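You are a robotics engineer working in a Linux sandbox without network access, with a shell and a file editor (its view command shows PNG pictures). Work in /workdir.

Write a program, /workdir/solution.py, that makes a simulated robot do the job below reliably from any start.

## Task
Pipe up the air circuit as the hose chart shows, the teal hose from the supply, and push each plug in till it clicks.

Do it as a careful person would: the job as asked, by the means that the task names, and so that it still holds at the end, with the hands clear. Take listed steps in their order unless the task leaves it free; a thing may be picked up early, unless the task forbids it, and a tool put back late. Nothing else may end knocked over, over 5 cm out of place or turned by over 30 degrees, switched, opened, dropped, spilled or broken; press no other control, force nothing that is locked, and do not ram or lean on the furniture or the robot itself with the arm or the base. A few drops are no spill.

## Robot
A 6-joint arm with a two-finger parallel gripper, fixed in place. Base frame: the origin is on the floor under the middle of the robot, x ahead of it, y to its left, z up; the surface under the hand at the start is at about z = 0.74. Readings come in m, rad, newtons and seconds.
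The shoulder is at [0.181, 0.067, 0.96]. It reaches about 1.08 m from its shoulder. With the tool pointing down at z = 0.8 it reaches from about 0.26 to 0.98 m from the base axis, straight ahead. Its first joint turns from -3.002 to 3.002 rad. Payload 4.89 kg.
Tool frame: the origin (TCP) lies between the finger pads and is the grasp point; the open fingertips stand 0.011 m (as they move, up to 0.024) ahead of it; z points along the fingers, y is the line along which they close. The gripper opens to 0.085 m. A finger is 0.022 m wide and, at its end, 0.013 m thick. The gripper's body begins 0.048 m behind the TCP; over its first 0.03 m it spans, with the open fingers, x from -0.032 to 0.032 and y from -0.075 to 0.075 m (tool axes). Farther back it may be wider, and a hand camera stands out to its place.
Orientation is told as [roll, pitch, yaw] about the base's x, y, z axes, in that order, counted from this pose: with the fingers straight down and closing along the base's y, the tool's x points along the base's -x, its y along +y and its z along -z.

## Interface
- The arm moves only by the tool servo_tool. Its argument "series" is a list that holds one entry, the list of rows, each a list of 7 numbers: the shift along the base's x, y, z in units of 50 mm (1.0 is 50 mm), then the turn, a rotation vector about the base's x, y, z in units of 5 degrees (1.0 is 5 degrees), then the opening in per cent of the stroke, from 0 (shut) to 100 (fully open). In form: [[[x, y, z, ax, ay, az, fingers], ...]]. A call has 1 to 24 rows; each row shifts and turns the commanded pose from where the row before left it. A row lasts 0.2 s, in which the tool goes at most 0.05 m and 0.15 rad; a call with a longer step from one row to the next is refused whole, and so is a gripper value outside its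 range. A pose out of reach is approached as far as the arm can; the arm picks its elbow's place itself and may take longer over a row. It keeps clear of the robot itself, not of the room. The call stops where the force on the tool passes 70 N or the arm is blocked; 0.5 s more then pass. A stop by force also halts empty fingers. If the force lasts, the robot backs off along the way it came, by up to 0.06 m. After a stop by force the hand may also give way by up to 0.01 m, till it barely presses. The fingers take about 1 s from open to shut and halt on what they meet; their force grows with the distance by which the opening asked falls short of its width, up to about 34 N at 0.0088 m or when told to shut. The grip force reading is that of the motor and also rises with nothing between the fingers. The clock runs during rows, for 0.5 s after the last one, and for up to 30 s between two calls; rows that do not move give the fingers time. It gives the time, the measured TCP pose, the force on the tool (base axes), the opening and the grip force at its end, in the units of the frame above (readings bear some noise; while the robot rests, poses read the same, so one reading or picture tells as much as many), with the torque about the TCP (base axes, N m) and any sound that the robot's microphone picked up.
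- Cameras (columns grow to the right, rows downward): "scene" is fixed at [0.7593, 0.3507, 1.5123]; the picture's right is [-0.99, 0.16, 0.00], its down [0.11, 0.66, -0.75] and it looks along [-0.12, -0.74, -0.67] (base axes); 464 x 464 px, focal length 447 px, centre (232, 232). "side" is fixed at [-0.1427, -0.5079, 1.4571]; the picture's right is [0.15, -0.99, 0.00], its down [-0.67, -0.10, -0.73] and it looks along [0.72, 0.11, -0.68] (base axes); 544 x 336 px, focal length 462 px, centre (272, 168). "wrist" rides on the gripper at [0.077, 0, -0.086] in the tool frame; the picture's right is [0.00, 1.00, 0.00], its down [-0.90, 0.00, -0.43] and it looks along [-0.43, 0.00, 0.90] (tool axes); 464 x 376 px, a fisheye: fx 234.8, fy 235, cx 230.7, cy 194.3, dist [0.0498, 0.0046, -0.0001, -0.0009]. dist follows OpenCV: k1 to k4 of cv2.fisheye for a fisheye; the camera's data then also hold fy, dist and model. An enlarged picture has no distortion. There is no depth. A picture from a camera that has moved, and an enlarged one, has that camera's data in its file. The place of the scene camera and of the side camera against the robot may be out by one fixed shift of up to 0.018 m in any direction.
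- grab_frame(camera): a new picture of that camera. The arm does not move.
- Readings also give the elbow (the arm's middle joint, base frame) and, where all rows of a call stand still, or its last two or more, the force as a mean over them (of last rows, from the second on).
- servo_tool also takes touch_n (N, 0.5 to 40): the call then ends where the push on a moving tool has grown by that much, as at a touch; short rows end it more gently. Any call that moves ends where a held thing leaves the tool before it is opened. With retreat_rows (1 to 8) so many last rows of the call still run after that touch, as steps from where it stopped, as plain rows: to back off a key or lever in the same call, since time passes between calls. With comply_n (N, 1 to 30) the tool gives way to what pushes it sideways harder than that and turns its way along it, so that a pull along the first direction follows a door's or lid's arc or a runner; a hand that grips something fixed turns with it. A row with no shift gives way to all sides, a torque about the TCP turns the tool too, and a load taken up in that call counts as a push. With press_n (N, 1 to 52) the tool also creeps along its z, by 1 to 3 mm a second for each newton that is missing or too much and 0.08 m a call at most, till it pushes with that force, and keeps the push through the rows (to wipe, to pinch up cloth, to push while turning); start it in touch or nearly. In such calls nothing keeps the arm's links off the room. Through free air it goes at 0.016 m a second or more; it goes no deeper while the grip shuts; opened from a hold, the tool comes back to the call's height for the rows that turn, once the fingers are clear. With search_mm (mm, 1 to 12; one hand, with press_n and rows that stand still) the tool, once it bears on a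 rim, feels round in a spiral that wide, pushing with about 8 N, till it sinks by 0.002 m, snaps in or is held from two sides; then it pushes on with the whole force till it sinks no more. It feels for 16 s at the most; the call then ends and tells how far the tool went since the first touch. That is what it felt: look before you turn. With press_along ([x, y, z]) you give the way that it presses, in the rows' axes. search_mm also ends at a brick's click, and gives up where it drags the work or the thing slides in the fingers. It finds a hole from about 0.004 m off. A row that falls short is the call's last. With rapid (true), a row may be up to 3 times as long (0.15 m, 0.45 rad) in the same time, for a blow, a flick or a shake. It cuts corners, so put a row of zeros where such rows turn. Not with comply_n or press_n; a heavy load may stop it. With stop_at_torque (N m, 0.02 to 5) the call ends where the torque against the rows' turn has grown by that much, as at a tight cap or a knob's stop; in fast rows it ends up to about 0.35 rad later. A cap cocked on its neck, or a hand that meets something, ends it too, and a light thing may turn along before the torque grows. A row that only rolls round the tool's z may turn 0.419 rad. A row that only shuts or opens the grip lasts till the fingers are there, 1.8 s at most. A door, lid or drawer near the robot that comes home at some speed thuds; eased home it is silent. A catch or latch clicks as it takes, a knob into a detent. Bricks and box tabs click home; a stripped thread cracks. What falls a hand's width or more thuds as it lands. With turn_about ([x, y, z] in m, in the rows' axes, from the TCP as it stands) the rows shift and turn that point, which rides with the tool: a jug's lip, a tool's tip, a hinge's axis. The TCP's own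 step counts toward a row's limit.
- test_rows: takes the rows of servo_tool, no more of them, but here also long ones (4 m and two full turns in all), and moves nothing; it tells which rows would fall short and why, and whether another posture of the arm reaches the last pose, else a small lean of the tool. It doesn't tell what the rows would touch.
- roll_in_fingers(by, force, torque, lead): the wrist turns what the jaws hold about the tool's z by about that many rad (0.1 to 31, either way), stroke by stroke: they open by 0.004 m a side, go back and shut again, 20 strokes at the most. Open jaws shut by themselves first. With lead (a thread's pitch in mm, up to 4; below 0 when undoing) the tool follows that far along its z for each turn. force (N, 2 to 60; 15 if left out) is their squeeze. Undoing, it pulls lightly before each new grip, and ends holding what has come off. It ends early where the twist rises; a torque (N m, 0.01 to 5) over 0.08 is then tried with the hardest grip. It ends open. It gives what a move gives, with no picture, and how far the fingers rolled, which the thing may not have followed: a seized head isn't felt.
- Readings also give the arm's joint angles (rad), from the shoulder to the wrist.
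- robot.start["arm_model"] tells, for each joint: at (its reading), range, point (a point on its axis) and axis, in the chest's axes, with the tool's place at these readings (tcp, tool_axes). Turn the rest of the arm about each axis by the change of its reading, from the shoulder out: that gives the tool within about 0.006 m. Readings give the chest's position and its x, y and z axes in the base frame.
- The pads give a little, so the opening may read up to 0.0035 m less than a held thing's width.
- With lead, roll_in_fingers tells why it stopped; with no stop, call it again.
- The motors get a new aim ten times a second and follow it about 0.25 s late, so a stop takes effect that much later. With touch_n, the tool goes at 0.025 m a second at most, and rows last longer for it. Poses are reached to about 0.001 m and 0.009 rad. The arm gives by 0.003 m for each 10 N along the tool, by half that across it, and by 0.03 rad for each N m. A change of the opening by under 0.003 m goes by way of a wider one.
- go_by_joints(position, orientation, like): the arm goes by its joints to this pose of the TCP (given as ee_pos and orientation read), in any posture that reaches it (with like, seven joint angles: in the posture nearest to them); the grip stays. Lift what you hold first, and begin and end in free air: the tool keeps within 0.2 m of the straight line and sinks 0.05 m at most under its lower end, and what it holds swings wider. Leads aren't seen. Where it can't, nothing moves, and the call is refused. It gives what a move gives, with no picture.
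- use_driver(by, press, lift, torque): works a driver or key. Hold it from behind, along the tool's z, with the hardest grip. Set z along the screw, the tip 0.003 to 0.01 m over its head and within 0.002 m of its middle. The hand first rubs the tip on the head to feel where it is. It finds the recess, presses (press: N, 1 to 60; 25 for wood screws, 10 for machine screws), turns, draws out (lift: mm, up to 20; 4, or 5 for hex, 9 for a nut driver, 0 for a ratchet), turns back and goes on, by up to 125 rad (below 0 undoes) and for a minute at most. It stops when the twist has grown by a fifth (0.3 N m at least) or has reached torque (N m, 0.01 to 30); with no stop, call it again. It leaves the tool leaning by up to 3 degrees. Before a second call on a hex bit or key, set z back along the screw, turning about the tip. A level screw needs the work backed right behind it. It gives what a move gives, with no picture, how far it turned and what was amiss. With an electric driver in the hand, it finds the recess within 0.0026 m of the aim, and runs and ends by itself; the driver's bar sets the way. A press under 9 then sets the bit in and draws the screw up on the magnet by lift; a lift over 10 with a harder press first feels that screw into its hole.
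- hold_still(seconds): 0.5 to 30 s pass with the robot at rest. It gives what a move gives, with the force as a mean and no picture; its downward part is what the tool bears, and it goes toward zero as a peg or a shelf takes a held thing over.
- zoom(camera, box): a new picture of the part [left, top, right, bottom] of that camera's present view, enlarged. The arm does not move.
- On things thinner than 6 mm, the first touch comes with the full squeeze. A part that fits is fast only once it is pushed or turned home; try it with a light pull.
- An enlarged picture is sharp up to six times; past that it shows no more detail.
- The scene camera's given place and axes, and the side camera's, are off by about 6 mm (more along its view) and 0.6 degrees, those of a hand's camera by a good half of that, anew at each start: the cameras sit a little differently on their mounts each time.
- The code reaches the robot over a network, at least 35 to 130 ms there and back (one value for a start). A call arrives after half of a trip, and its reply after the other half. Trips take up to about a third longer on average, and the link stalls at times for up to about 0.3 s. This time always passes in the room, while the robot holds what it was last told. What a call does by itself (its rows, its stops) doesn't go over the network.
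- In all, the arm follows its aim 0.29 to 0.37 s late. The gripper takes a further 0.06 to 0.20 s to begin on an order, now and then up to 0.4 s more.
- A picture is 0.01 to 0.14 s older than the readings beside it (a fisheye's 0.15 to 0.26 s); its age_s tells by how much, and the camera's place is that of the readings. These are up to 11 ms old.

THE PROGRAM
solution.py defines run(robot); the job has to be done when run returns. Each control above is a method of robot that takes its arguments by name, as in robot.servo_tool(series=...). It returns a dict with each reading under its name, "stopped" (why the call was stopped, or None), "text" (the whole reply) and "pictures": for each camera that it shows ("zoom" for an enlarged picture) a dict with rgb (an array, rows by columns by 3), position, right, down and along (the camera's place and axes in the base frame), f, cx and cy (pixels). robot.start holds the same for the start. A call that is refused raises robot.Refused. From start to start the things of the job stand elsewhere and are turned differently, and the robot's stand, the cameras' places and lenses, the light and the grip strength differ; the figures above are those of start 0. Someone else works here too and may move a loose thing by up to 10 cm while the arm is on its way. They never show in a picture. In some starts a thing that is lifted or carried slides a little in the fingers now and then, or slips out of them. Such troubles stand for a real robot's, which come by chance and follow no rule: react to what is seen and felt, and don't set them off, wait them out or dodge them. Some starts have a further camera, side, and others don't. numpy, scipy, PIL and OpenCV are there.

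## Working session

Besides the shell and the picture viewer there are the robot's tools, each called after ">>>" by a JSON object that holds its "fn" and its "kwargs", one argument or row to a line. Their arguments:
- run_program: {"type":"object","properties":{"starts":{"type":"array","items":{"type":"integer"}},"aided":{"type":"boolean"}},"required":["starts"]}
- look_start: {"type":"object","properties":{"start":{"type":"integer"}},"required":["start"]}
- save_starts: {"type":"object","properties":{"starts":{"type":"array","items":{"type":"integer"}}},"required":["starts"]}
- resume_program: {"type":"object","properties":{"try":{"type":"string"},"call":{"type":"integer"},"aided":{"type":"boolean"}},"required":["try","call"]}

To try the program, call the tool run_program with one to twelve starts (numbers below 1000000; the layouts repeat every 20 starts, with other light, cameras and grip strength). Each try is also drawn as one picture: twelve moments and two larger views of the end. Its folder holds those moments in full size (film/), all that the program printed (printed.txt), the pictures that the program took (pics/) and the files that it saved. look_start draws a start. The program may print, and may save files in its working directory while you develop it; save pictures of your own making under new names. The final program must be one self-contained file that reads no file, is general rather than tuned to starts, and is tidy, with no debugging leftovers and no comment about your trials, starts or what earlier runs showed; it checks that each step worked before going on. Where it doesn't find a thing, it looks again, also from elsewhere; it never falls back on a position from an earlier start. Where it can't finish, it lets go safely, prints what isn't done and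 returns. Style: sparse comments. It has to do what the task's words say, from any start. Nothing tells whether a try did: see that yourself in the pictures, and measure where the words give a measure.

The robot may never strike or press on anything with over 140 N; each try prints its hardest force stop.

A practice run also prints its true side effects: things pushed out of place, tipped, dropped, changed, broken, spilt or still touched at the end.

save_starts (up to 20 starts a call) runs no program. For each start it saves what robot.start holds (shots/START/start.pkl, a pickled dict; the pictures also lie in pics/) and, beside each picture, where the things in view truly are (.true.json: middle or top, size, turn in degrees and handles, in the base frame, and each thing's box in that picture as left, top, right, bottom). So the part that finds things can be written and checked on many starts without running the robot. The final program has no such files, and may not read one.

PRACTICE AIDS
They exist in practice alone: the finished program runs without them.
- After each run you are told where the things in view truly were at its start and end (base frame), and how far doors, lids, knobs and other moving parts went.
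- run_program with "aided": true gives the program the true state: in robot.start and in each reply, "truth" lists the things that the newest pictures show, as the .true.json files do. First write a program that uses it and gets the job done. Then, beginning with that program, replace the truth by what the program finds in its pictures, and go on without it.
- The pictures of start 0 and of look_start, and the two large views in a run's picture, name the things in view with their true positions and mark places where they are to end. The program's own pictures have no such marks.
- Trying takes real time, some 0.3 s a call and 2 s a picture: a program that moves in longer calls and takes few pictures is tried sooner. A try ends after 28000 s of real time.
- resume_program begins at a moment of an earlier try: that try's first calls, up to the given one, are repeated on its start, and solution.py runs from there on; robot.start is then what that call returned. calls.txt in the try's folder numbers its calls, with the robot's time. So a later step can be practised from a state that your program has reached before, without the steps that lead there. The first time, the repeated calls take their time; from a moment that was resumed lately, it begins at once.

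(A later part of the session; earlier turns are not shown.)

```bash
cd /workdir && cat dev/p5_chart.py dev/p6_plan.py
```

```text
# ---------------------------------------------------------------- chart and table

CHART_DOTS = LAYOUT * [1.03, 1.17, 0]
CHART_SHEET = np.array([(-0.215, -0.197, 0.0), (0.206, 0.104, 0.0)])
CHART_SLOPE, CHART_DOT_HEIGHT = np.radians(60), 0.094


def chart_dots(view, board):
    """Pixels of the chart's port dots in the order of the board's sockets, or None."""
    _, _, stats, blobs = cv2.connectedComponentsWithStats(np.uint8(blueness(view.rgb.astype(np.float32)) > 0.55))
    w, h, area = stats[:, 2:].T
    blobs = blobs[(area > 20) & (area < 500) & (area > 0.6 * w * h) & (np.maximum(w, h) < 1.8 * np.minimum(w, h))]
    blobs = blobs[norm(blobs[:, None] - view.project(board.place(LAYOUT))).min(1) > 15][:14]
    for four in itertools.permutations(blobs, 4):
        H = cv2.getPerspectiveTransform(np.float32(LAYOUT[[0, 3, 7, 4], :2]), np.float32(four))
        miss = norm(cv2.perspectiveTransform(LAYOUT[None, :, :2], H)[0][:, None] - blobs)
        if miss.min(1).max() < 2 and len(set(miss.argmin(1))) == len(LAYOUT):
            return blobs[miss.argmin(1)]
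    return None


def read_chart(view, board):
    """The links as (socket, socket, colour), the chart as balls, and its corners."""
    dots = chart_dots(view, board)
    if dots is None:
        raise Trouble("the hose chart is not in sight")

    def place(x, local):
        return at_height(x, board.table + CHART_DOT_HEIGHT) + local @ (turn(UP * x[2]) @ turn([-CHART_SLOPE, 0, 0])).T
    x = least_squares(lambda x: (view.project(place(x, CHART_DOTS)) - dots).ravel(), [*board.place([0, -0.3, 0])[:2], board.yaw]).x
    s = np.linspace(0.18, 0.82, 25)[:, None]
    drawn = []
    for (i, a), (j, b) in itertools.combinations(enumerate(CHART_DOTS), 2):
        bows = np.linspace(-0.06, 0.06, 61)[:, None, None] * unit(np.cross(UP, b - a))
        uv = view.project(place(x, a + s * (b - a) + 4 * s * (1 - s) * bows))
        drawn += [(sample(view.maps, uv, hue).mean(1).max(), i, j, colour) for colour, (hue, _) in HOSE_CHANNELS.items()]
    links, names = [], list(SOCKETS)
    for cover, i, j, colour in sorted(drawn, reverse=True):
        if cover > 0.6 and not any({names[i], names[j]} & set(link) for link in links):
            links.append((names[i], names[j], colour))
    if 2 * len(links) < len(SOCKETS):
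        raise Trouble("could not read every line of the hose chart")
    face = place(x, shell(*CHART_SHEET, 0.02))
    edge = face[np.abs(np.abs((face - face.mean(0)) @ heading(x[2])) - np.ptp(CHART_SHEET[:, 0]) / 2) < 0.001]
    sides = [at_height(p, z) for p in edge for z in np.arange(board.table, p[2], 0.025)]
    body = np.vstack([face, sides])
    return links, balls(body, 0.016), np.vstack([body, body - [0, 0, 1] * (body - board.table) - 0.06 * heading(x[2] + np.pi / 2)])


def table_grey(view, board):
    u, v = np.meshgrid(np.arange(-0.3, 0.3, 0.005), np.arange(PLATE[3] + 0.02, PLATE[3] + 0.09, 0.005))
    uv = view.project(board.place(np.stack([u, v, 0 * u - SOCKET_HEIGHT], -1)))
    return np.array([np.median(sample(view.rgb, uv[view.inside(uv)], c)) for c in range(3)])


def outline_mask(view, bodies, grow):
    mask = np.zeros(view.rgb.shape[:2], np.uint8)
    for P in bodies:
        P = P[view.depth(P) > 0.01]
        if len(P):
            cv2.fillConvexPoly(mask, cv2.convexHull(np.int32(np.clip(view.project(P), -3000, 3000))), 1)
    return cv2.dilate(mask, np.ones((grow, grow))) > 0


class Table:
    """Which parts of the table round the board have been seen bare, and which hold bulky things."""

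    def __init__(self, board):
        self.board = board
        self.u, self.v = np.meshgrid(np.arange(-0.8, 0.8, 0.005), np.arange(REAR, 0.35, 0.005))
        self.places = board.place(np.stack([self.u, self.v, 0 * self.u - SOCKET_HEIGHT], -1))
        self.bare, self.covered = np.zeros((2, *self.u.shape), bool)

    def note(self, view, known):
        uv = view.project(self.places)
        fingers = view.tool_p + hand_corners(view.opening)[:8] @ view.tool_R.T
        seen = view.inside(uv) & (sample(np.float32(outline_mask(view, [*known, *fingers], 9)), uv) < 0.5)
        light = np.exp(sample(view.maps, uv, LIGHT)) - 0.25
        odd = (light < 0.68) | (light > 1.45) | (sample(view.maps, uv, WARM) > 0.15)
        bulky = ndimage.binary_opening(odd & seen, np.ones((9, 9)))
        self.bare |= seen & ~ndimage.binary_dilation(bulky, iterations=3)
        self.covered |= bulky

    def bulky_things(self):
        """Their height is not known, so they count as tall. The floor lies beyond the front edge."""
        solid = self.covered & ~self.bare & (self.v < 0)
        rim = solid & ~ndimage.binary_erosion(solid) & ndimage.binary_dilation(self.bare, iterations=6)
        feet = self.places[rim]
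        feet = feet[np.unique(np.round(feet[:, :2] / 0.025), axis=0, return_index=True)[1]]
        return balls((feet[:, None] + np.outer(np.arange(0, 0.34, 0.03), UP)).reshape(-1, 3), 0.025)

    def room_at(self, P):
        """Distance from points to the nearest place that is not bare table."""
        local = self.board.local(P)
        cells = np.stack([local[..., 0] - self.u[0, 0], local[..., 1] - self.v[0, 0]], -1) / 0.005
        return sample(0.005 * ndimage.distance_transform_edt(self.bare), cells)


# ---------------------------------------------------------------- planning

OPEN, SHUT, PINCH = 0.024, 0.015, 0.016
SLANTS = np.radians([32, 40, 48, 58, 68])
CARRY_SLANTS = np.radians([48, 68, 80, 91, 105, 120, 135])
FULL, HIGH, FORWARD = 0.0, -0.009, 0.009
AZIMUTHS = np.radians(np.arange(0, 360, 10))
ENOUGH = 0.012
SPREAD = 0.045


def upright(centre):
    return Plug(centre, -UP)


def hanging(shape):
    """The mate of a plug held upright at the origin. The hose has these angles from the vertical when it bears no weight."""
    count = round(HOSE_LENGTH / HOSE_STEP)
    rest = np.interp(np.minimum(np.arange(count + 4) / (count - 1), 1), np.linspace(0, 1, len(shape)), shape)
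    weight, angles = np.r_[np.full(count, 0.0095), 0, 0, 0, 0.475], rest.copy()
    for _ in range(200):
        x = HOSE_STEP * np.r_[0, np.cumsum(np.sin(angles))]
        moment = np.cumsum((weight * x[1:])[::-1])[::-1] - np.cumsum(weight[::-1])[::-1] * x[:-1]
        angles += 0.1 * (rest + np.cumsum(moment * (np.arange(count + 4) < count)) - angles)
    ahead = np.column_stack([np.sin(angles), 0 * angles, np.cos(angles)])
    line = TAIL * UP + HOSE_STEP * np.cumsum(ahead[:count], 0)
    return Plug(line[-1] + TAIL * ahead[-1], ahead[-1], hose=line[::-1])


PLAIN_HANG = hanging(np.pi * ramp(np.linspace(0, 1, 50), 0.335, 0.665))


def oddness(hang):
    return min(norm(hang.hose - PLAIN_HANG.hose).max() / 0.06, 1)


def hang_of(plug):
    """How a loose hose would hang from this plug, going by the shape that it lies in."""
    if len(plug.hose) * HOSE_STEP < 0.9 * HOSE_LENGTH:
        return PLAIN_HANG
    ahead = np.diff(plug.hose, axis=0)
    hang = hanging(ndimage.gaussian_filter1d(np.unwrap(np.arctan2(ahead @ plug.side(), -ahead @ plug.way)), 1))
    return hang if oddness(hang) > 0.3 else PLAIN_HANG


def leaves_pad(point, way):
    return min((PAD_END - point[2]) / way[2], (PAD_HALF - point[0]) / way[0])


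def in_hand(slant, depth, along=FULL):
    """A plug in the tool frame, its axis that deep behind the pads' outer corner and the pads that much nearer its tip.
    In the grips for plugging in, its shoulder stands clear of the pads."""
    way, wrist = np.array([np.sin(slant), 0, np.cos(slant)]), np.array([np.cos(slant), 0, -np.sin(slant)])
    corner = np.sign(way[2])
    through = np.array([-PAD_HALF * corner, 0, PAD_END]) + depth * wrist
    if slant > SLANTS[-1] + 0.01:
        return Plug(through + (corner * np.clip(depth * abs(np.tan(slant)) / 2, 0, PAD_HALF) - along) * way, way)
    return Plug(through + (leaves_pad(through, way) - 0.0055 - along) * way, way)


def shoulder_room(held):
    """How far the plug's shoulder stands out of the pads where they would meet a socket's collar."""
    across = np.cross([0, 1, 0], held.way)
    return BODY - max(leaves_pad(held.centre + a * across, held.way) for a in (-0.005, 0, 0.005))


def holding_pose(plug, wrist, held):
    """Tool pose that has the held plug at this plug's place, with the wrist on that side of it."""
    R = frame(plug.way, wrist) @ frame(held.way, np.cross([0, 1, 0], held.way)).T
    return plug.centre - R @ held.centre, R


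def hanging_load(held, bend, hang):
    """A hose that hangs from its held plug, as balls in the tool frame."""
    plug, mate = upright(np.zeros(3)), hang.turned(bend)
    p, R = holding_pose(plug, heading(0), held)
    return balls((np.vstack([mate.hose[::4], mate.centre, mate.tip, plug.tip]) - p) @ R, 0.008)


def hose_balls(plug):
    return np.vstack([plug_balls(plug), balls(plug.hose, HOSE_RADIUS)])


class Planner:
    """Rates grips and approaches by their clearance in metres, less small costs."""

    def __init__(self, space):
        self.space, self.board = space, space.board
        self.carry_height = self.board.origin[2] + TIP + 0.014
        self.begin(None)

    def begin(self, link):
        self.link, self.known = link, {}

    def seat(self, name, colour=None):
        return Plug(self.board.sockets[name] + (BODY + 0.0005) * UP, -UP, colour)

    def floor_under(self, point):
        u, v, _ = self.board.local(point)
        return self.board.origin[2] + PLATE[4] if PLATE[0] < u < PLATE[1] and PLATE[2] < v < PLATE[3] else self.board.table

    def access(self, poses, without=(), opening=OPEN):
        """Clearance of the open hand at the poses and on its straight way there."""
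        p, R = stacked(poses)
        gaps = self.space.gaps(np.vstack([p - back * R[:, :, 2] for back in (0, 0.02, 0.05)]), np.vstack([R] * 3), opening, without)
        return gaps.reshape(3, -1).min(0)

    def grips(self, plug, slants=SLANTS, depths=(0.0055, 0.007, 0.010), count=24, along=FULL, opening=OPEN):
        """The ways to take a plug, best first, as (rating, wrist side, plug in the hand)."""
        height = plug.centre[2] - self.board.table
        if height < PLUG_RADIUS + 0.001:
            count, depths = 1, (min(height - 0.0004, 0.007),)
        axes = frame(plug.way, UP + 1e-4 * self.board.front)
        wrists = [axes @ heading(a) for a in np.arange(count) * 2 * np.pi / count]
        options = [(w, in_hand(s, d, along), d - 0.012 * abs(s - 0.7) - abs(along)) for w in wrists if w[2] > -0.6 for s in slants for d in depths]
        gaps = self.access([holding_pose(plug, w, held) for w, held, _ in options], ("target",), opening)
        rated = [(min(g, ENOUGH) + 0.5 * (firmness - 0.01), w, held) for g, (w, held, firmness) in zip(gaps, options) if g > 0.001]
        return sorted(rated, key=lambda grip: -grip[0])

    def pinches(self, line, usable):
        """The ways to pinch a hose, better near the start of its line, as (rating, piece of hose, wrist side, piece in the hand)."""
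        options = []
        for k in [k for k in range(3, len(line) - 2, 2) if usable[k]]:
            point, way, slants = line[k - 1:k + 2].mean(0), unit(line[k - 2] - line[k + 2]), CARRY_SLANTS[1:6]
            if point[2] < self.board.table + PLUG_RADIUS + 0.001:
                point, way, slants = at_height(point, self.board.table + HOSE_RADIUS), unit(flat(way)), CARRY_SLANTS[2:4]
            for piece in (Plug(point, way), Plug(point, -way)):
                options += [(rating + 0.006 * abs(held.way[0]) - 0.0004 * k, piece, wrist, held)
                            for rating, wrist, held in self.grips(piece, slants, (0.008,), 8, opening=PINCH)]
        return options

    def insertions(self, name, held, other=None):
        """Clearance at a socket for each azimuth of the wrist; the hose may already lead to another socket."""
        key = (name, other, *np.round(held.centre, 4), round(held.way[0], 2))
            seat = self.seat(name)
            with self.space.supposing(balls(arch(seat, self.seat(other))[8:], HOSE_RADIUS) if other else balls([], 0)):
                gaps = self.access([holding_pose(seat, heading(a), held) for a in AZIMUTHS], (name, "own hose", "target"))
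            self.known[key] = np.minimum(gaps, ENOUGH)

    def landing(self, name, az, hang):
        """Where the free plug comes to stand when its mate is put into a socket."""
        plug = hang.turned(az, self.seat(name).centre)
        shift = max(0.034 - hang.centre[0], 0) * heading(az)
        return plug.drawn_to(plug.centre + shift + max(self.floor_under(plug.tip + shift) + 0.003 - plug.tip[2], 0) * UP)

    def hose_gap(self, lines):
        """How far these lines keep from the finished hoses."""
        others = [name for name in self.space.things if not name.startswith("link")]
        return self.space.point_gaps(np.vstack(lines)[::2], others, floor=False).min() - HOSE_RADIUS

    def landing_ratings(self, first, second, hang):
        """For each azimuth round the first socket: how well a plug standing there can be fetched."""
        if (first, hang) in self.known:
            return self.known[first, hang]
        space, seat, ratings = self.space, self.seat(first), []
        for az in AZIMUTHS:
            plug = self.landing(first, az, hang)
            stem = np.array([plug.tail, plug.centre, plug.tip + 0.02 * UP, plug.centre + 0.02 * UP])
            rating = space.point_gaps(stem, ("target",), floor=False).min() - PLUG_RADIUS - 0.004
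            stops = [upright(plug.centre + s * (self.seat(second).centre - plug.centre)) for s in (0.3, 0.6)]
            rating = min(rating, self.hose_gap([plug.hose] + [arch(seat, stop)[8:] for stop in stops]))
            if rating > 0:
                with space.supposing(np.vstack([plug_balls(seat), balls(plug.hose[8:], HOSE_RADIUS)])):
                    fetch = [grip[0] for along in (FULL, HIGH) for grip in self.grips(plug, SLANTS[:2], (0.01,), 12, along)]
                rating = min(rating, np.mean(sorted(fetch + [-0.01] * 3)[-3:]))
            ratings.append(rating)
        # An oddly bent hose lands less surely, which matters least at the open front of the board.
        unsure = 0.006 * oddness(hang) * (1.2 - (flat(seat.centre - self.board.middle) @ self.board.front > 0) * np.cos(AZIMUTHS - azimuth(self.board.front)))
        self.known[first, hang] = np.clip(ratings, -0.02, ENOUGH) - unsure
        return self.known[first, hang]

    def first_place(self, held, bend, hang):
        """Best (rating, socket, wrist azimuth) for a plug whose mate hangs at that angle from the wrist."""
        options = []
        for name, other in (self.link[:2], self.link[1::-1]):
            gaps, landings = self.insertions(name, held), self.landing_ratings(name, other, hang)
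            spread = sum(np.interp(AZIMUTHS + bend + d, AZIMUTHS, landings, period=2 * np.pi) for d in (-0.2, 0, 0.2)) / 3
            rating = np.minimum(gaps, spread + 0.004) + 0.3 * (gaps + spread) + 0.002 * np.cos(AZIMUTHS - azimuth(self.board.front))
            options += [(r, name, a) for r, a, g in zip(rating, AZIMUTHS, gaps) if g > 0.001]
        return max(options, default=(-1.0, None, None))

    def swings(self, plug, wrist, held, name, other):
        """Ways to lead a taken plug round its seated mate to the second socket: (rating, wrist azimuth, poses)."""
        anchor, goal = self.seat(other), self.seat(name)
        start, end = flat(plug.centre - anchor.centre), flat(goal.centre - anchor.centre)
        bend = (azimuth(-start) - azimuth(turn_between(plug.way, -UP) @ wrist)) % (2 * np.pi)
        bends = (azimuth(-end) - AZIMUTHS) % (2 * np.pi)
        gaps = self.insertions(name, held, other)
        ratings = gaps - 0.002 * (bends - bend) ** 2 + 0.002 * np.cos(AZIMUTHS - azimuth(self.board.front))
        ratings[(gaps < 0.001) | (np.cos(bends) > 0.5) | (np.cos(bend) > 0.6)] = -1
        load = balls([held.centre, held.tip], PLUG_RADIUS)
        short = wrapped(azimuth(end) - azimuth(start))
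        ways = []
        for k, sweep in itertools.product(np.argsort(-ratings)[:5:2], (short, short - 2 * np.pi * np.sign(short))):
            if ratings[k] > -1 and abs(sweep) < 4.6:
                s = np.r_[0, eased(int(4 + max(abs(sweep - bends[k] + bend) / 0.1, abs(sweep) * 5, norm(end - start) / 0.014)))]
                reach = norm(start) + s * (norm(end) - norm(start))
                reach = np.maximum(reach, np.minimum(0.065, reach + 0.1 * np.minimum(s, 1 - s)))
                round_by = azimuth(start) + s * sweep
                plugs = [upright(at_height(anchor.centre + r * heading(a), self.carry_height)) for r, a in zip(reach, round_by)]
                wrists = round_by + np.pi - bend - s * (bends[k] - bend)
                poses = [holding_pose(p, heading(a), held) for p, a in zip(plugs, wrists)]
                if self.space.is_smooth(*stacked(poses)):
                    gap = self.space.gaps(*stacked(poses), SHUT, ("own hose", "target"), load).min()
                    rub = self.hose_gap([arch(anchor, plug)[8:] for plug in plugs[::3]]) + 0.008
                    if gap > 0:
                        ways.append((ratings[k] + min(gap, 0.006) + 0.7 * min(rub, ENOUGH) - 0.001 * abs(sweep), AZIMUTHS[k], poses))
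        return ways

    def turning_place(self, plug, held, load):
        """A pose near a plug on the table in which to hold it upright, its mate hanging free."""
        inward = unit(flat(self.board.place((0, 0.1, 0)) - plug.centre))
        natural = azimuth(plug.way + 0.3 * self.board.front)
        options = [(4 * shift + 6 * rise + 0.3 * abs(wrapped(az - natural)),
                    holding_pose(upright(at_height(plug.centre + shift * inward, self.board.origin[2] + 0.1 + rise)), heading(az), held))
                   for shift in (0, 0.04, 0.08, 0.14) for rise in (0, 0.05, 0.12) for az in AZIMUTHS[::2]]
        p, R = stacked([pose for _, pose in options])
        cost = np.array([c for c, _ in options]) + 80 * np.maximum(0.025 - self.space.gaps(p, R, SHUT, load=load), 0)
        cost += 10 * np.maximum(0.15 - self.space.kin.solve(p, R)[2], 0)
        return options[cost.argmin()][1]

    def open_places(self, anchor, near):
        """Points on the plate or the table where the free plug of a hose would stand in the open, with their ratings."""
        places = [anchor.centre + reach * heading(az) for reach in (0.07, 0.1) for az in AZIMUTHS]
        places = np.array([at_height(place, self.floor_under(place)) for place in places])
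        room = self.space.point_gaps(places + TIP * UP, ("own hose",), floor=False)
        rub = [self.hose_gap([arch(anchor, upright(place + TIP * UP))[8:]]) for place in places]
        return places, np.minimum(room, 0.045) + np.minimum(rub, 0.01) + 0.1 * ((places - anchor.centre) @ self.board.front - norm(places - near))

    def spot_for(self, plug, holds, table):
        """The nearest free place to lay a hose from which it can be taken well: the hold to use, and the hand's pose there.
        A hold is (rating, the plug or a piece of its hose, wrist side, that thing in the hand)."""
        shape = flat(np.vstack([plug.hose[::3], plug.tip, plug.mate.tip if plug.mate else plug.hose[-1]]) - plug.centre)
        shape = np.vstack([shape, shape + SPREAD * flat(plug.side())])
        places = lattice(at_height(self.board.place((0, -0.05, 0)), self.board.table + PLUG_RADIUS), (0.6, 0.6, 0), 0.025)
        turns = np.radians(np.arange(-180, 180, 20))
        P = places[:, None, None] + np.array([shape @ turn(UP * a).T for a in turns])
        i, j = np.nonzero(table.room_at(P).min(2) > 0.025)
        others = [name for name in self.space.things if name not in ("loose", "chart", "bulky")]
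        free = self.space.point_gaps(P[i, j], others, floor=False).min(1, initial=1)
        costs = norm(flat(places[i] - plug.centre)) + 0.08 * np.abs(turns[j]) + 8 * np.maximum(0.045 - free, 0)
        costs += 2 * np.maximum(norm(flat(places[i])) - 0.75, 0)
        for k in np.argsort(costs)[:600]:
            place, R = places[i[k]], turn(UP * turns[j[k]])
            if free[k] > 0.015 and sum(grip[0] > 0.005 for grip in self.grips(Plug(place, R @ unit(flat(plug.way))))) >= 3:
                for hold in holds:
                    _, part, _, held = hold
                    low = self.board.table + (PLUG_RADIUS if part is plug else HOSE_RADIUS + 0.003)
                    pose = holding_pose(Plug(at_height(place + R @ (part.centre - plug.centre), low), R @ unit(flat(part.way))), UP, held)
                    aside = SPREAD * R @ flat(plug.side())
                    if self.access([pose, (pose[0] + aside, pose[1])]).min() > 0.002:
                        return hold, pose, aside
        raise Trouble("no free place for the hose")
```

```bash
cd /workdir && cat dev/p7_job.py dev/dbg.py
```

```text
# ---------------------------------------------------------------- seeing

ZONES = [(0.36, -0.03), (-0.36, -0.03), (0.0, 0.02), (0.58, 0.0), (-0.58, 0.0), (-0.4, -0.3), (0.4, -0.3)]


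class Scout:
    """Moves the hand about safely and keeps what its camera has shown of the place."""

    def __init__(self, robot):
        self.arm = Arm(robot)
        self.scene = View(robot.start["pictures"]["scene"])
        self.rng = np.random.default_rng(0)
        self.space = self.plan = self.grey = self.held = None
        self.links, self.loose, self.seated, self.setbacks = [], [], {}, 0

    def whim(self, size, count=None):
        """Noise that grows with each setback, so that a retry does not repeat the same choice."""
        return size * min(self.setbacks, 4) * self.rng.normal(size=count)

    def travel(self, p, R, load=None, room=0.02, rest=1, touch_n=None, **pace):
        arm = self.arm
        opening = SHUT if self.held else max(arm.opening, arm.width)
        poses, short = self.space.route(arm.aim_p, arm.aim_R, p, R, opening, load, room, **pace)
        say("route", short) if short else None
        if short > 0.012:
            raise Trouble("no free way for the hand")
        touch_n = touch_n or (10 if short > 0.006 else None)
        self.go(poses, rest, **({"touch_n": touch_n} if touch_n else {}))

    def go(self, poses, rest=1, **options):
        if not self.arm.follow(poses, rest, **options):
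            raise Trouble("the move was cut short (%s)" % (self.arm.stopped or "out of reach").split(";")[0])

    def picture(self, target, radius):
        view = self.arm.zoom(target, radius)
        if self.grey is not None:
            view.maps = colour_maps(view, self.grey)
        return view

    def look(self, target, radius, distance, aways, costs, side=None):
        """A picture from the cheapest of these directions that the hand can take safely."""
        arm = self.arm
        opening = STROKE if radius > 0.4 * distance else arm.opening
        costs = costs + self.whim(0.2, len(aways))
        options = [(looking_pose(target, away, distance, heading(a)), cost) for away, cost in zip(aways, costs) for a in AZIMUTHS[::3]]
        p, R = stacked([pose for pose, _ in options])
        q, _, margin = arm.kin.solve(np.vstack([arm.p, p]), np.vstack([[arm.R], R]))
        cost = np.array([c for _, c in options]) + 0.2 * norm(q[1:] - q[0]) + 9 * (margin[1:] < 0.15)
        cost += 0.6 * np.maximum(R[:, 2, 0], 0) if side is None else -0.5 * R[:, :, 0] @ side
        for batch in np.array_split(np.argsort(cost), len(cost) // 40 + 1):
            fine = batch[self.space.gaps(p[batch], R[batch], opening) > 0.025]
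            if len(fine):
                self.travel(p[fine[0]], R[fine[0]], rest=3 * (opening == arm.opening))
                if opening != arm.opening:
                    arm.set_opening(opening)
                return self.picture(target, radius)
        raise Trouble("no place to look from")

    def look_from(self, target, radius, distance, away, side=None):
        aways = [away] + [a for a in directions(200) if a @ away > 0.75]
        return self.look(target, radius, distance, aways, np.array([4 * angle_between(a, away) for a in aways]), side)

    def look_across(self, plug, target, radius, distance, earlier, side=None):
        """A side view of a plug, from well apart from the earlier views."""
        aways = np.array([a for a in directions(400) if a[2] > 0.35])
        costs = 3 * np.maximum(np.abs(aways @ plug.way) - 0.55, 0) - 0.2 * aways @ self.board.front
        for view in earlier:
            costs += 4 * np.maximum(np.abs(aways @ unit(view.at - target)) - 0.65, 0)
        for spot in (plug.centre + 0.008 * plug.way, plug.tail, target):
            costs += 0.7 * ~self.space.sight_is_free(spot, target + distance * aways, ("own hose", "target"))
        return self.look(target, radius, distance, aways, costs, side)

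    def find_board(self):
        arm = self.arm
        aim = self.scene.on_level([self.scene.cx, self.scene.cy], 0.74 + SOCKET_HEIGHT)
        arm.move(at_height(arm.p, max(arm.p[2], 1.12)), rest=0)
        for shift in [0 * UP] + [0.22 * heading(a) for a in np.arange(0, 6, 1.05)]:
            p, R = looking_pose(aim + shift, UP, 0.42, -flat(aim + shift))
            if arm.kin.solve(p[None], R[None])[2][0] > 0.05:
                arm.follow(arm.kin.between(arm.aim_p, arm.aim_R, p, R, True), 2)
                view = self.picture(aim + shift, 0.3)
                board = spot_board(view, aim + shift)
                if board:
                    return board, view
        raise Trouble("the board was not found")

    def settle_on(self, board):
        self.board, self.space = board, Space(self.arm.kin, board)
        self.plan = Planner(self.space)

    def survey(self):
        board, overview = self.find_board()
        self.settle_on(board)
        front = azimuth(board.front)
        views = [overview]
        for target, radius, distance, az, elevation in [((0.06, -0.04, 0), 0.11, 0.22, -0.9, 0.9), ((0.0, 0.0, 0), 0.07, 0.18, 0, 0.55),
                                                        ((-0.03, -0.04, 0), 0.11, 0.22, 0.9, 0.9), ((0, -0.28, 0.03), 0.29, 0.5, 0, 0.8)]:
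            views.append(self.look_from(board.place(target), radius, distance, bearing(front + az, elevation)))
        self.arm.mount[6:] = reading_offset(views)
        board, self.arm.mount, _ = calibrate(views, board, self.arm.mount)
        self.settle_on(board)
        self.grey = table_grey(overview, board)
        for view in views:
            view.maps = colour_maps(view, self.grey)
        links, self.space.things["chart"], chart = self.study_chart(views[-1])
        self.table = Table(board)
        known = [chart, board.place(box_corners([PLATE[0] - 0.02, PLATE[2] - 0.02, -SOCKET_HEIGHT], [PLATE[1] + 0.02, PLATE[3], 0]))]
        self.table.note(overview, known)
        for zone in ZONES[:2]:
            self.table.note(self.scan(board.place([*zone, 0])), known)
        self.space.things["bulky"] = self.table.bulky_things()
        for plug in [p for p in self.loose if not p.mate]:
            self.scan(plug.hose.mean(0))
        # The back row comes first, before other hoses stand in its way, and the air supply last.
        self.links = sorted(links, key=lambda k: ("AIR" in k, SOCKETS[k[0]][1] + SOCKETS[k[1]][1], -SOCKETS[k[0]][0]))

    def study_chart(self, view):
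        for u in (-0.15, 0.15, None):
            try:
                return read_chart(view, self.board)
            except Trouble:
                if u is None:
                    raise
            view = self.look_from(self.board.place((u, -0.28, 0.03)), 0.3, 0.5, bearing(azimuth(self.board.front), 0.7))

    def is_seated(self, plug, views):
        """Whether a plug that was found lines up with a seated one in all these views."""
        return any(all(norm(np.cross(unit(plug.centre - v.at), s.centre - v.at)) < 0.012 for v in views) for s in self.seated.values())

    def scan(self, place):
        """Looks down on a part of the table and renews the list of the hoses lying there."""
        middle = at_height(place, self.board.table + PLUG_RADIUS)
        view = self.look_from(middle, 0.29, 0.48, UP, self.board.front)
        ways = np.array([heading(a) for a in np.arange(0, 2 * np.pi, 0.12)])
        plugs = find_plugs([view], lattice(middle, (0.33, 0.33, 0), 0.002), ways, HOSE_CHANNELS, 10)
        found = with_hoses([view], [p for p in plugs if not self.is_seated(p, [view])])
        self.renew_loose(found, lambda p: view.inside(view.project(p.hose), 10).all())
        say("scan", *found)
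        return view

    def search_round(self, place, radius=0.2):
        """Looks from three sides, which shows hoses that do not lie flat."""
        middle = at_height(place, self.board.table + 0.03)
        open_side = azimuth(place - self.board.middle + 0.25 * self.board.front)
        views = [self.look_from(middle, radius, 0.1 + 1.4 * radius, bearing(open_side + az, up)) for az, up in ((-1.0, 0.85), (0, 1.45), (1.0, 0.85))]
        found = with_hoses(views, [self.resting(p) for p in self.plugs_near(views, middle, (radius, radius, 0.06), HOSE_CHANNELS, 8)])
        self.renew_loose(found, lambda p: False)
        say("search", *found)

    def plugs_near(self, views, centre, half, colours, most):
        places = lattice(centre, half, max(0.002, (np.prod(half) / 1.2e5) ** (1 / 3)))
        places = places[places[:, 2] > self.board.table + 0.003]
        for seat in self.seated.values():
            places = places[norm(places - seat.tail) > 0.011]
        return [p for p in find_plugs(views, places, directions(300), colours, most) if not self.is_seated(p, views)]

    def renew_loose(self, found, was_in_view):
        def is_found(plug):
            return any(p.colour == plug.colour and norm(flat(plug.centre - p.centre)) < 0.03 and p.way @ plug.way > 0.5 for p in found)
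        self.loose = found + [p for p in self.loose if not was_in_view(p) and not is_found(p)]
        self.note_loose()

    def note_loose(self, target=None):
        """Puts the loose hoses among the obstacles; a plug that is to be taken is listed apart."""
        cloud = np.vstack([balls([], 0)] + [hose_balls(p) for p in self.loose])
        own = np.zeros(len(cloud), bool)
        if target:
            own = norm(cloud[:, None, :3] - np.vstack([plug_balls(target)[:, :3], target.hose[:5]])).min(1) < 0.004
        self.space.things.update(loose=cloud[~own], target=cloud[own])

    def forget(self, plug):
        self.loose = [p for p in self.loose if p is not plug and p is not plug.mate]
        self.note_loose()

    def resting(self, plug):
        """A plug that lies on the table gets its exact height."""
        low = self.board.table + PLUG_RADIUS
        if plug.centre[2] < low + 0.0015 and abs(plug.way[2]) < 0.12:
            return Plug(at_height(plug.centre, low), unit(flat(plug.way)), plug.colour, plug.score)
        return plug

    def locate(self, plug):
        """Measures a loose plug in space with one more picture. Gives the plug and that picture."""
        self.note_loose(plug)
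        view = self.look_across(plug, plug.centre, 0.06, 0.2, plug.views[:1], flat(plug.way))
        views = [*plug.views, view]
        for found in (lambda: [refine_plug(views, plug)], lambda: self.plugs_near(views, plug.centre + 0.02 * UP, (0.03,) * 3, [plug.colour], 2)):
            for better in map(self.resting, found()):
                fits = match_plug(views, better.centre[None], better.way[None], plug.colour, 1.5)[:, 0]
                say("locate", plug, better, fits)
                if fits[-1] > 0.9 and fits.mean() > 0.9:
                    better.hose, better.mate, better.views = plug.hose - plug.tail + better.tail, plug.mate, [view]
                    self.loose[self.loose.index(plug)] = better
                    if plug.mate:
                        plug.mate.mate = better
                    return better
        raise Trouble("the plug is not where it was seen")

    def free_end(self, anchor, guess):
        """The other plug of a hose that has one end in a socket, if it shows; the hose as seen from the socket; the views."""
        near, views = guess is not None, []
        for count in range(3, 7):
            extent = np.vstack([guess.hose, guess.tip, anchor.tail]) if near else anchor.tail + 0.16 * directions(20)
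            middle = (extent.min(0) + extent.max(0)) / 2
            radius = max(norm(extent - middle).max() + 0.025, 0.12)
            while len(views) < count:
                views.append(self.look_across(guess or anchor, middle, radius, 0.16 + radius, views))
            line = trace_hose(views, anchor, [])[0]
            traced = len(line) * HOSE_STEP > HOSE_LENGTH
            regions = [(guess.tail, (0.05, 0.05, 0.04))] if near else [(anchor.centre, (0.19, 0.19, 0.08))]
            if traced and not (near and norm(line[-1] - guess.tail) < 0.025):
                regions.append((line[-1], (0.025,) * 3))
            rated = []
            for plug in [p for region in regions for p in self.plugs_near(views, *region, [anchor.colour], 3)]:
                own, reached = trace_hose(views, plug, [anchor])
                cost, plug.hose = reached.get(anchor, (30, np.vstack([own[:30], line[30::-1]])))
                fits = match_plug(views, plug.centre[None], plug.way[None], plug.colour, 1.5)[:, 0]
                plug.views = [v for v, fit in zip(views, fits) if fit > 0.85][-3:]
                say("free end", guess, plug, cost, fits, traced)
                if reached or count > 3 and plug.score > 1.1 and all(norm(plug.centre - p.centre) > 0.02 for p in self.loose):
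                    rated.append((plug.score - 0.02 * cost, plug))
            best = max(rated, key=lambda r: r[0], default=(0, None))[1]
            if best and len(best.views) > 1 and best.score > 0.9:
                return best, best.hose[::-1], views
            near = bool(best) or traced
            if near:
                way = unit(line[-1] - line[-4])
                guess = best or Plug(line[-1] + TAIL * way, way, hose=line[::-1])
        return None, line, views

    def hanging_mate(self, bend, hang):
        """Checks the mate that hangs from the upright plug in the hand: its angle from the wrist, and its pose turned back by that."""
        plug, wrist = self.held_plug(), azimuth(-self.arm.R[:, 2])
        expected = hang.turned(wrist + bend, plug.centre)
        view = self.picture(plug.tip - 0.01 * UP, 0.11)
        places = lattice((plug.centre + expected.tail) / 2 - 0.015 * UP, (0.075, 0.075, 0.054), 0.003)
        places = places[norm(np.cross(unit(places - view.at), plug.tail - view.at)) > 0.016]
        mates = [p for p in find_plugs([view], places, directions(300)[180:], [plug.colour], 4, 1.15) if not self.is_seated(p, [view])]
        mate = max(mates, key=lambda p: p.score - 5 * norm(p.centre - expected.centre), default=expected)
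        say("hangs", *[1000 * (p.centre - plug.centre) @ frame(UP, heading(wrist)) for p in (expected, mate)], mate.way, mate.score)
        az = azimuth(mate.centre - plug.centre + 0.02 * heading(wrist + bend))
        back = turn(-UP * az)
        return wrapped(az - wrist), hang.drawn_to(back @ (mate.centre - plug.centre), back @ mate.way)

    def held_plug(self):
        arm = self.arm
        return Plug(arm.p + arm.R @ self.held.centre, arm.R @ self.held.way, self.held.colour)

    def inspect(self):
        """Looks at every plug that has clicked and strikes off those that are not fully home."""
        middle, front = self.board.middle + 0.02 * UP, azimuth(self.board.front)
        views = [self.look_from(middle, 0.16, 0.34, bearing(front + az, 0.65)) for az in (0.55, -0.55)]
        for name, seat in list(self.seated.items()):
            home, closer = self.shows_home(views, seat), []
            while not home and len(closer) < 3:
                closer.append(self.look_across(seat, seat.centre, 0.05, 0.22, closer))
                home = self.shows_home(closer, seat)
            if not home:
                print("The plug at %s is not home." % name)
                del self.seated[name]
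        for link in self.links:
            self.note_link(link)

    def shows_home(self, views, seat):
        heights = np.arange(-0.004, 0.012, 0.0005)
        fits = match_plug(views, seat.centre + np.outer(heights, UP), np.tile(-UP, (len(heights), 1)), seat.colour, 1.5)
        say("home", seat, fits.max(1), 1000 * heights[fits.argmax(1)])
        return fits.max() > 0.9 and heights[fits.max(0).argmax()] < 0.0022

    def note_link(self, link):
        ends = [self.seated[name] for name in link[:2] if name in self.seated]
        cloud = [balls([], 0)] + [plug_balls(end) for end in ends]
        if len(ends) == 2:
            cloud.append(balls(arch(*ends), HOSE_RADIUS))
        self.space.things["link " + link[0]] = np.vstack(cloud)

# ---------------------------------------------------------------- DEBUG
import pickle as _pk, time as _tm, sys as _sys, io as _io, zlib as _zl, base64 as _b64, re as _re, traceback as _tb
_LOG, _TRACE, _EXTRA, _SNAPS = [], [], {}, {}
_RESUME = None
def _where():
    f = _sys._getframe(); names = []
    while f:
        if isinstance(f.f_locals.get('self'), Scout): names.append(f.f_code.co_name)
        f = f.f_back
    return '/'.join(n for n in names[::-1] if n not in ('pipe_up', 'picture', 'step', '_s', 'go', 'look', 'look_from'))
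def _fmt(a):
    if isinstance(a, Plug):
        job = _EXTRA.get('job')
        if a.centre[2] > 0.5 and job is not None:
            return '<%s %s %s s%.2f%s>' % ((a.colour or '-')[0], np.round(job.board.local(a.centre) * 1000, 1), np.round(a.way @ job.board.axes, 2), a.score, ' m' if a.mate else '')
        return '<held %s t%.1f s%.2f>' % (np.round(a.centre[::2] * 1000, 1), np.degrees(np.arctan2(a.way[0], a.way[2])), a.score)
    if isinstance(a, (np.ndarray, float, np.floating)): return str(np.round(a, 4 if np.abs(a).max() < 0.1 else 2))
    return str(a)[:200]
def say(*a):
    _TRACE.append('   ## ' + _re.sub(' +', ' ', ' '.join(_fmt(x) for x in a)))
_print = print
def print(*a):
    say('PRINT', *a); _print(*a)
class _Spy:
    def __init__(s, robot):
        s._r = robot; s.start = robot.start; s.Refused = robot.Refused; s.truth = robot.start.get('truth'); s.n = 0; s.clock = 0
    def __getattr__(s, name):
        fn = getattr(s._r, name)
        def call(**kw):
            r = fn(**kw); s.n += 1
            if r.get('truth'): s.truth = r['truth']
            if 'clock' in r:
                s.clock = r['clock']
                extra = [l[:130] for l in r['text'].split('\n') if not l.startswith(('clock','ee_pos','orientation','force:','moment','gripper_width','finger_force','joint','elbow','chest','mean force'))]
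                _TRACE.append('%d t%.1f %s p%s o%s F%s w%.4f %s %s' % (s.n, r['clock'], _where(), r['ee_pos'], r['orientation'], r.get('mean force', r['force']), r['gripper_width'], [k[0] + str(v) for k, v in kw.items() if k not in ('series', 'press_along')] or '', extra or ''))
            return r
        return call
class _P(_pk.Pickler):
    def persistent_id(s, o):
        if isinstance(o, type) and globals().get(o.__name__) is o and o.__module__ == Plug.__module__: return o.__name__
        if isinstance(o, _Spy): return 'robot'
        if isinstance(o, np.ndarray) and o.ndim == 3 and o.shape[2] == 6 and o.shape[0] > 100: return 'maps'
        if isinstance(o, np.ndarray) and o.ndim == 3 and o.dtype == np.uint8: return ('img', cv2.imencode('.jpg', o, [1, 97])[1].tobytes())
def _dump(job):
    b = _io.BytesIO(); _P(b, 4).dump(job); return _zl.compress(b.getvalue())
def _load(blob, robot):
    class U(_pk.Unpickler):
        def persistent_load(s, k):
            return robot if k == 'robot' else None if k == 'maps' else cv2.imdecode(np.frombuffer(k[1], np.uint8), 1) if isinstance(k, tuple) else globals()[k]
    job = U(_io.BytesIO(_zl.decompress(blob))).load()
    for p in job.loose + [q.mate for q in job.loose if q.mate] + [x for x in [job.landed] if x]:
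        for v in p.views: v.maps = colour_maps(v, job.grey)
    return job
_zoom = Arm.zoom
def _z(self, target, radius):
    v = _zoom(self, target, radius)
    job = _EXTRA.get('job')
    d = dict(v.__dict__); d.update(tag=_where(), truth=self.robot.truth, target=target, mount=self.mount.copy(), call=self.robot.n,
        held=None if not job.held else (job.held.centre, job.held.way, job.held.colour), seated=list(job.seated))
    d['rgb'] = cv2.imencode('.png', v.rgb)[1]
    _TRACE.append('%d   picture %d %s' % (self.robot.n, len(_LOG), d['tag']))
    _LOG.append(d)
    return v
Arm.zoom = _z
_init = Fitter.__init__
def _i(self, robot):
    _EXTRA['job'] = self
    if _RESUME:
        old = _load(_b64.b64decode(_RESUME[1]), robot); robot.n = _RESUME[0]
        self.__dict__.update(old.__dict__)
    else: _init(self, robot)
Fitter.__init__ = _i
_step = Fitter.step
def _s(self):
    if not self.links: self.survey()
    if self.links:
        _SNAPS[self.arm.robot.n] = _dump(self); say('STEP at call', self.arm.robot.n, list(self.seated))
    try:
        return _step(self)
    except Trouble:
        if self.links: _SNAPS[-self.arm.robot.n] = _dump(self)
        raise
Fitter.step = _s
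_run = run
def run(robot):
    np.set_printoptions(suppress=True, linewidth=200)
    spy = _Spy(robot); t0 = _tm.time()
    try:
        _run(spy)
    finally:
        job = _EXTRA.pop('job')
        if hasattr(job, 'board'): _EXTRA.update(origin=job.board.origin, yaw=job.board.yaw, mount=job.arm.mount, grey=job.grey, things=job.space.things)
        _pk.dump(dict(views=_LOG, extra=_EXTRA, snaps=_SNAPS), open('log.pkl', 'wb'))
        open('trace.txt', 'w').write('\n'.join(_TRACE) + '\n')
        _print('real %.0f s, cpu %.0f s, pics %d, seated %d' % (_tm.time() - t0, _tm.process_time(), len(_LOG), len(job.seated)))
```

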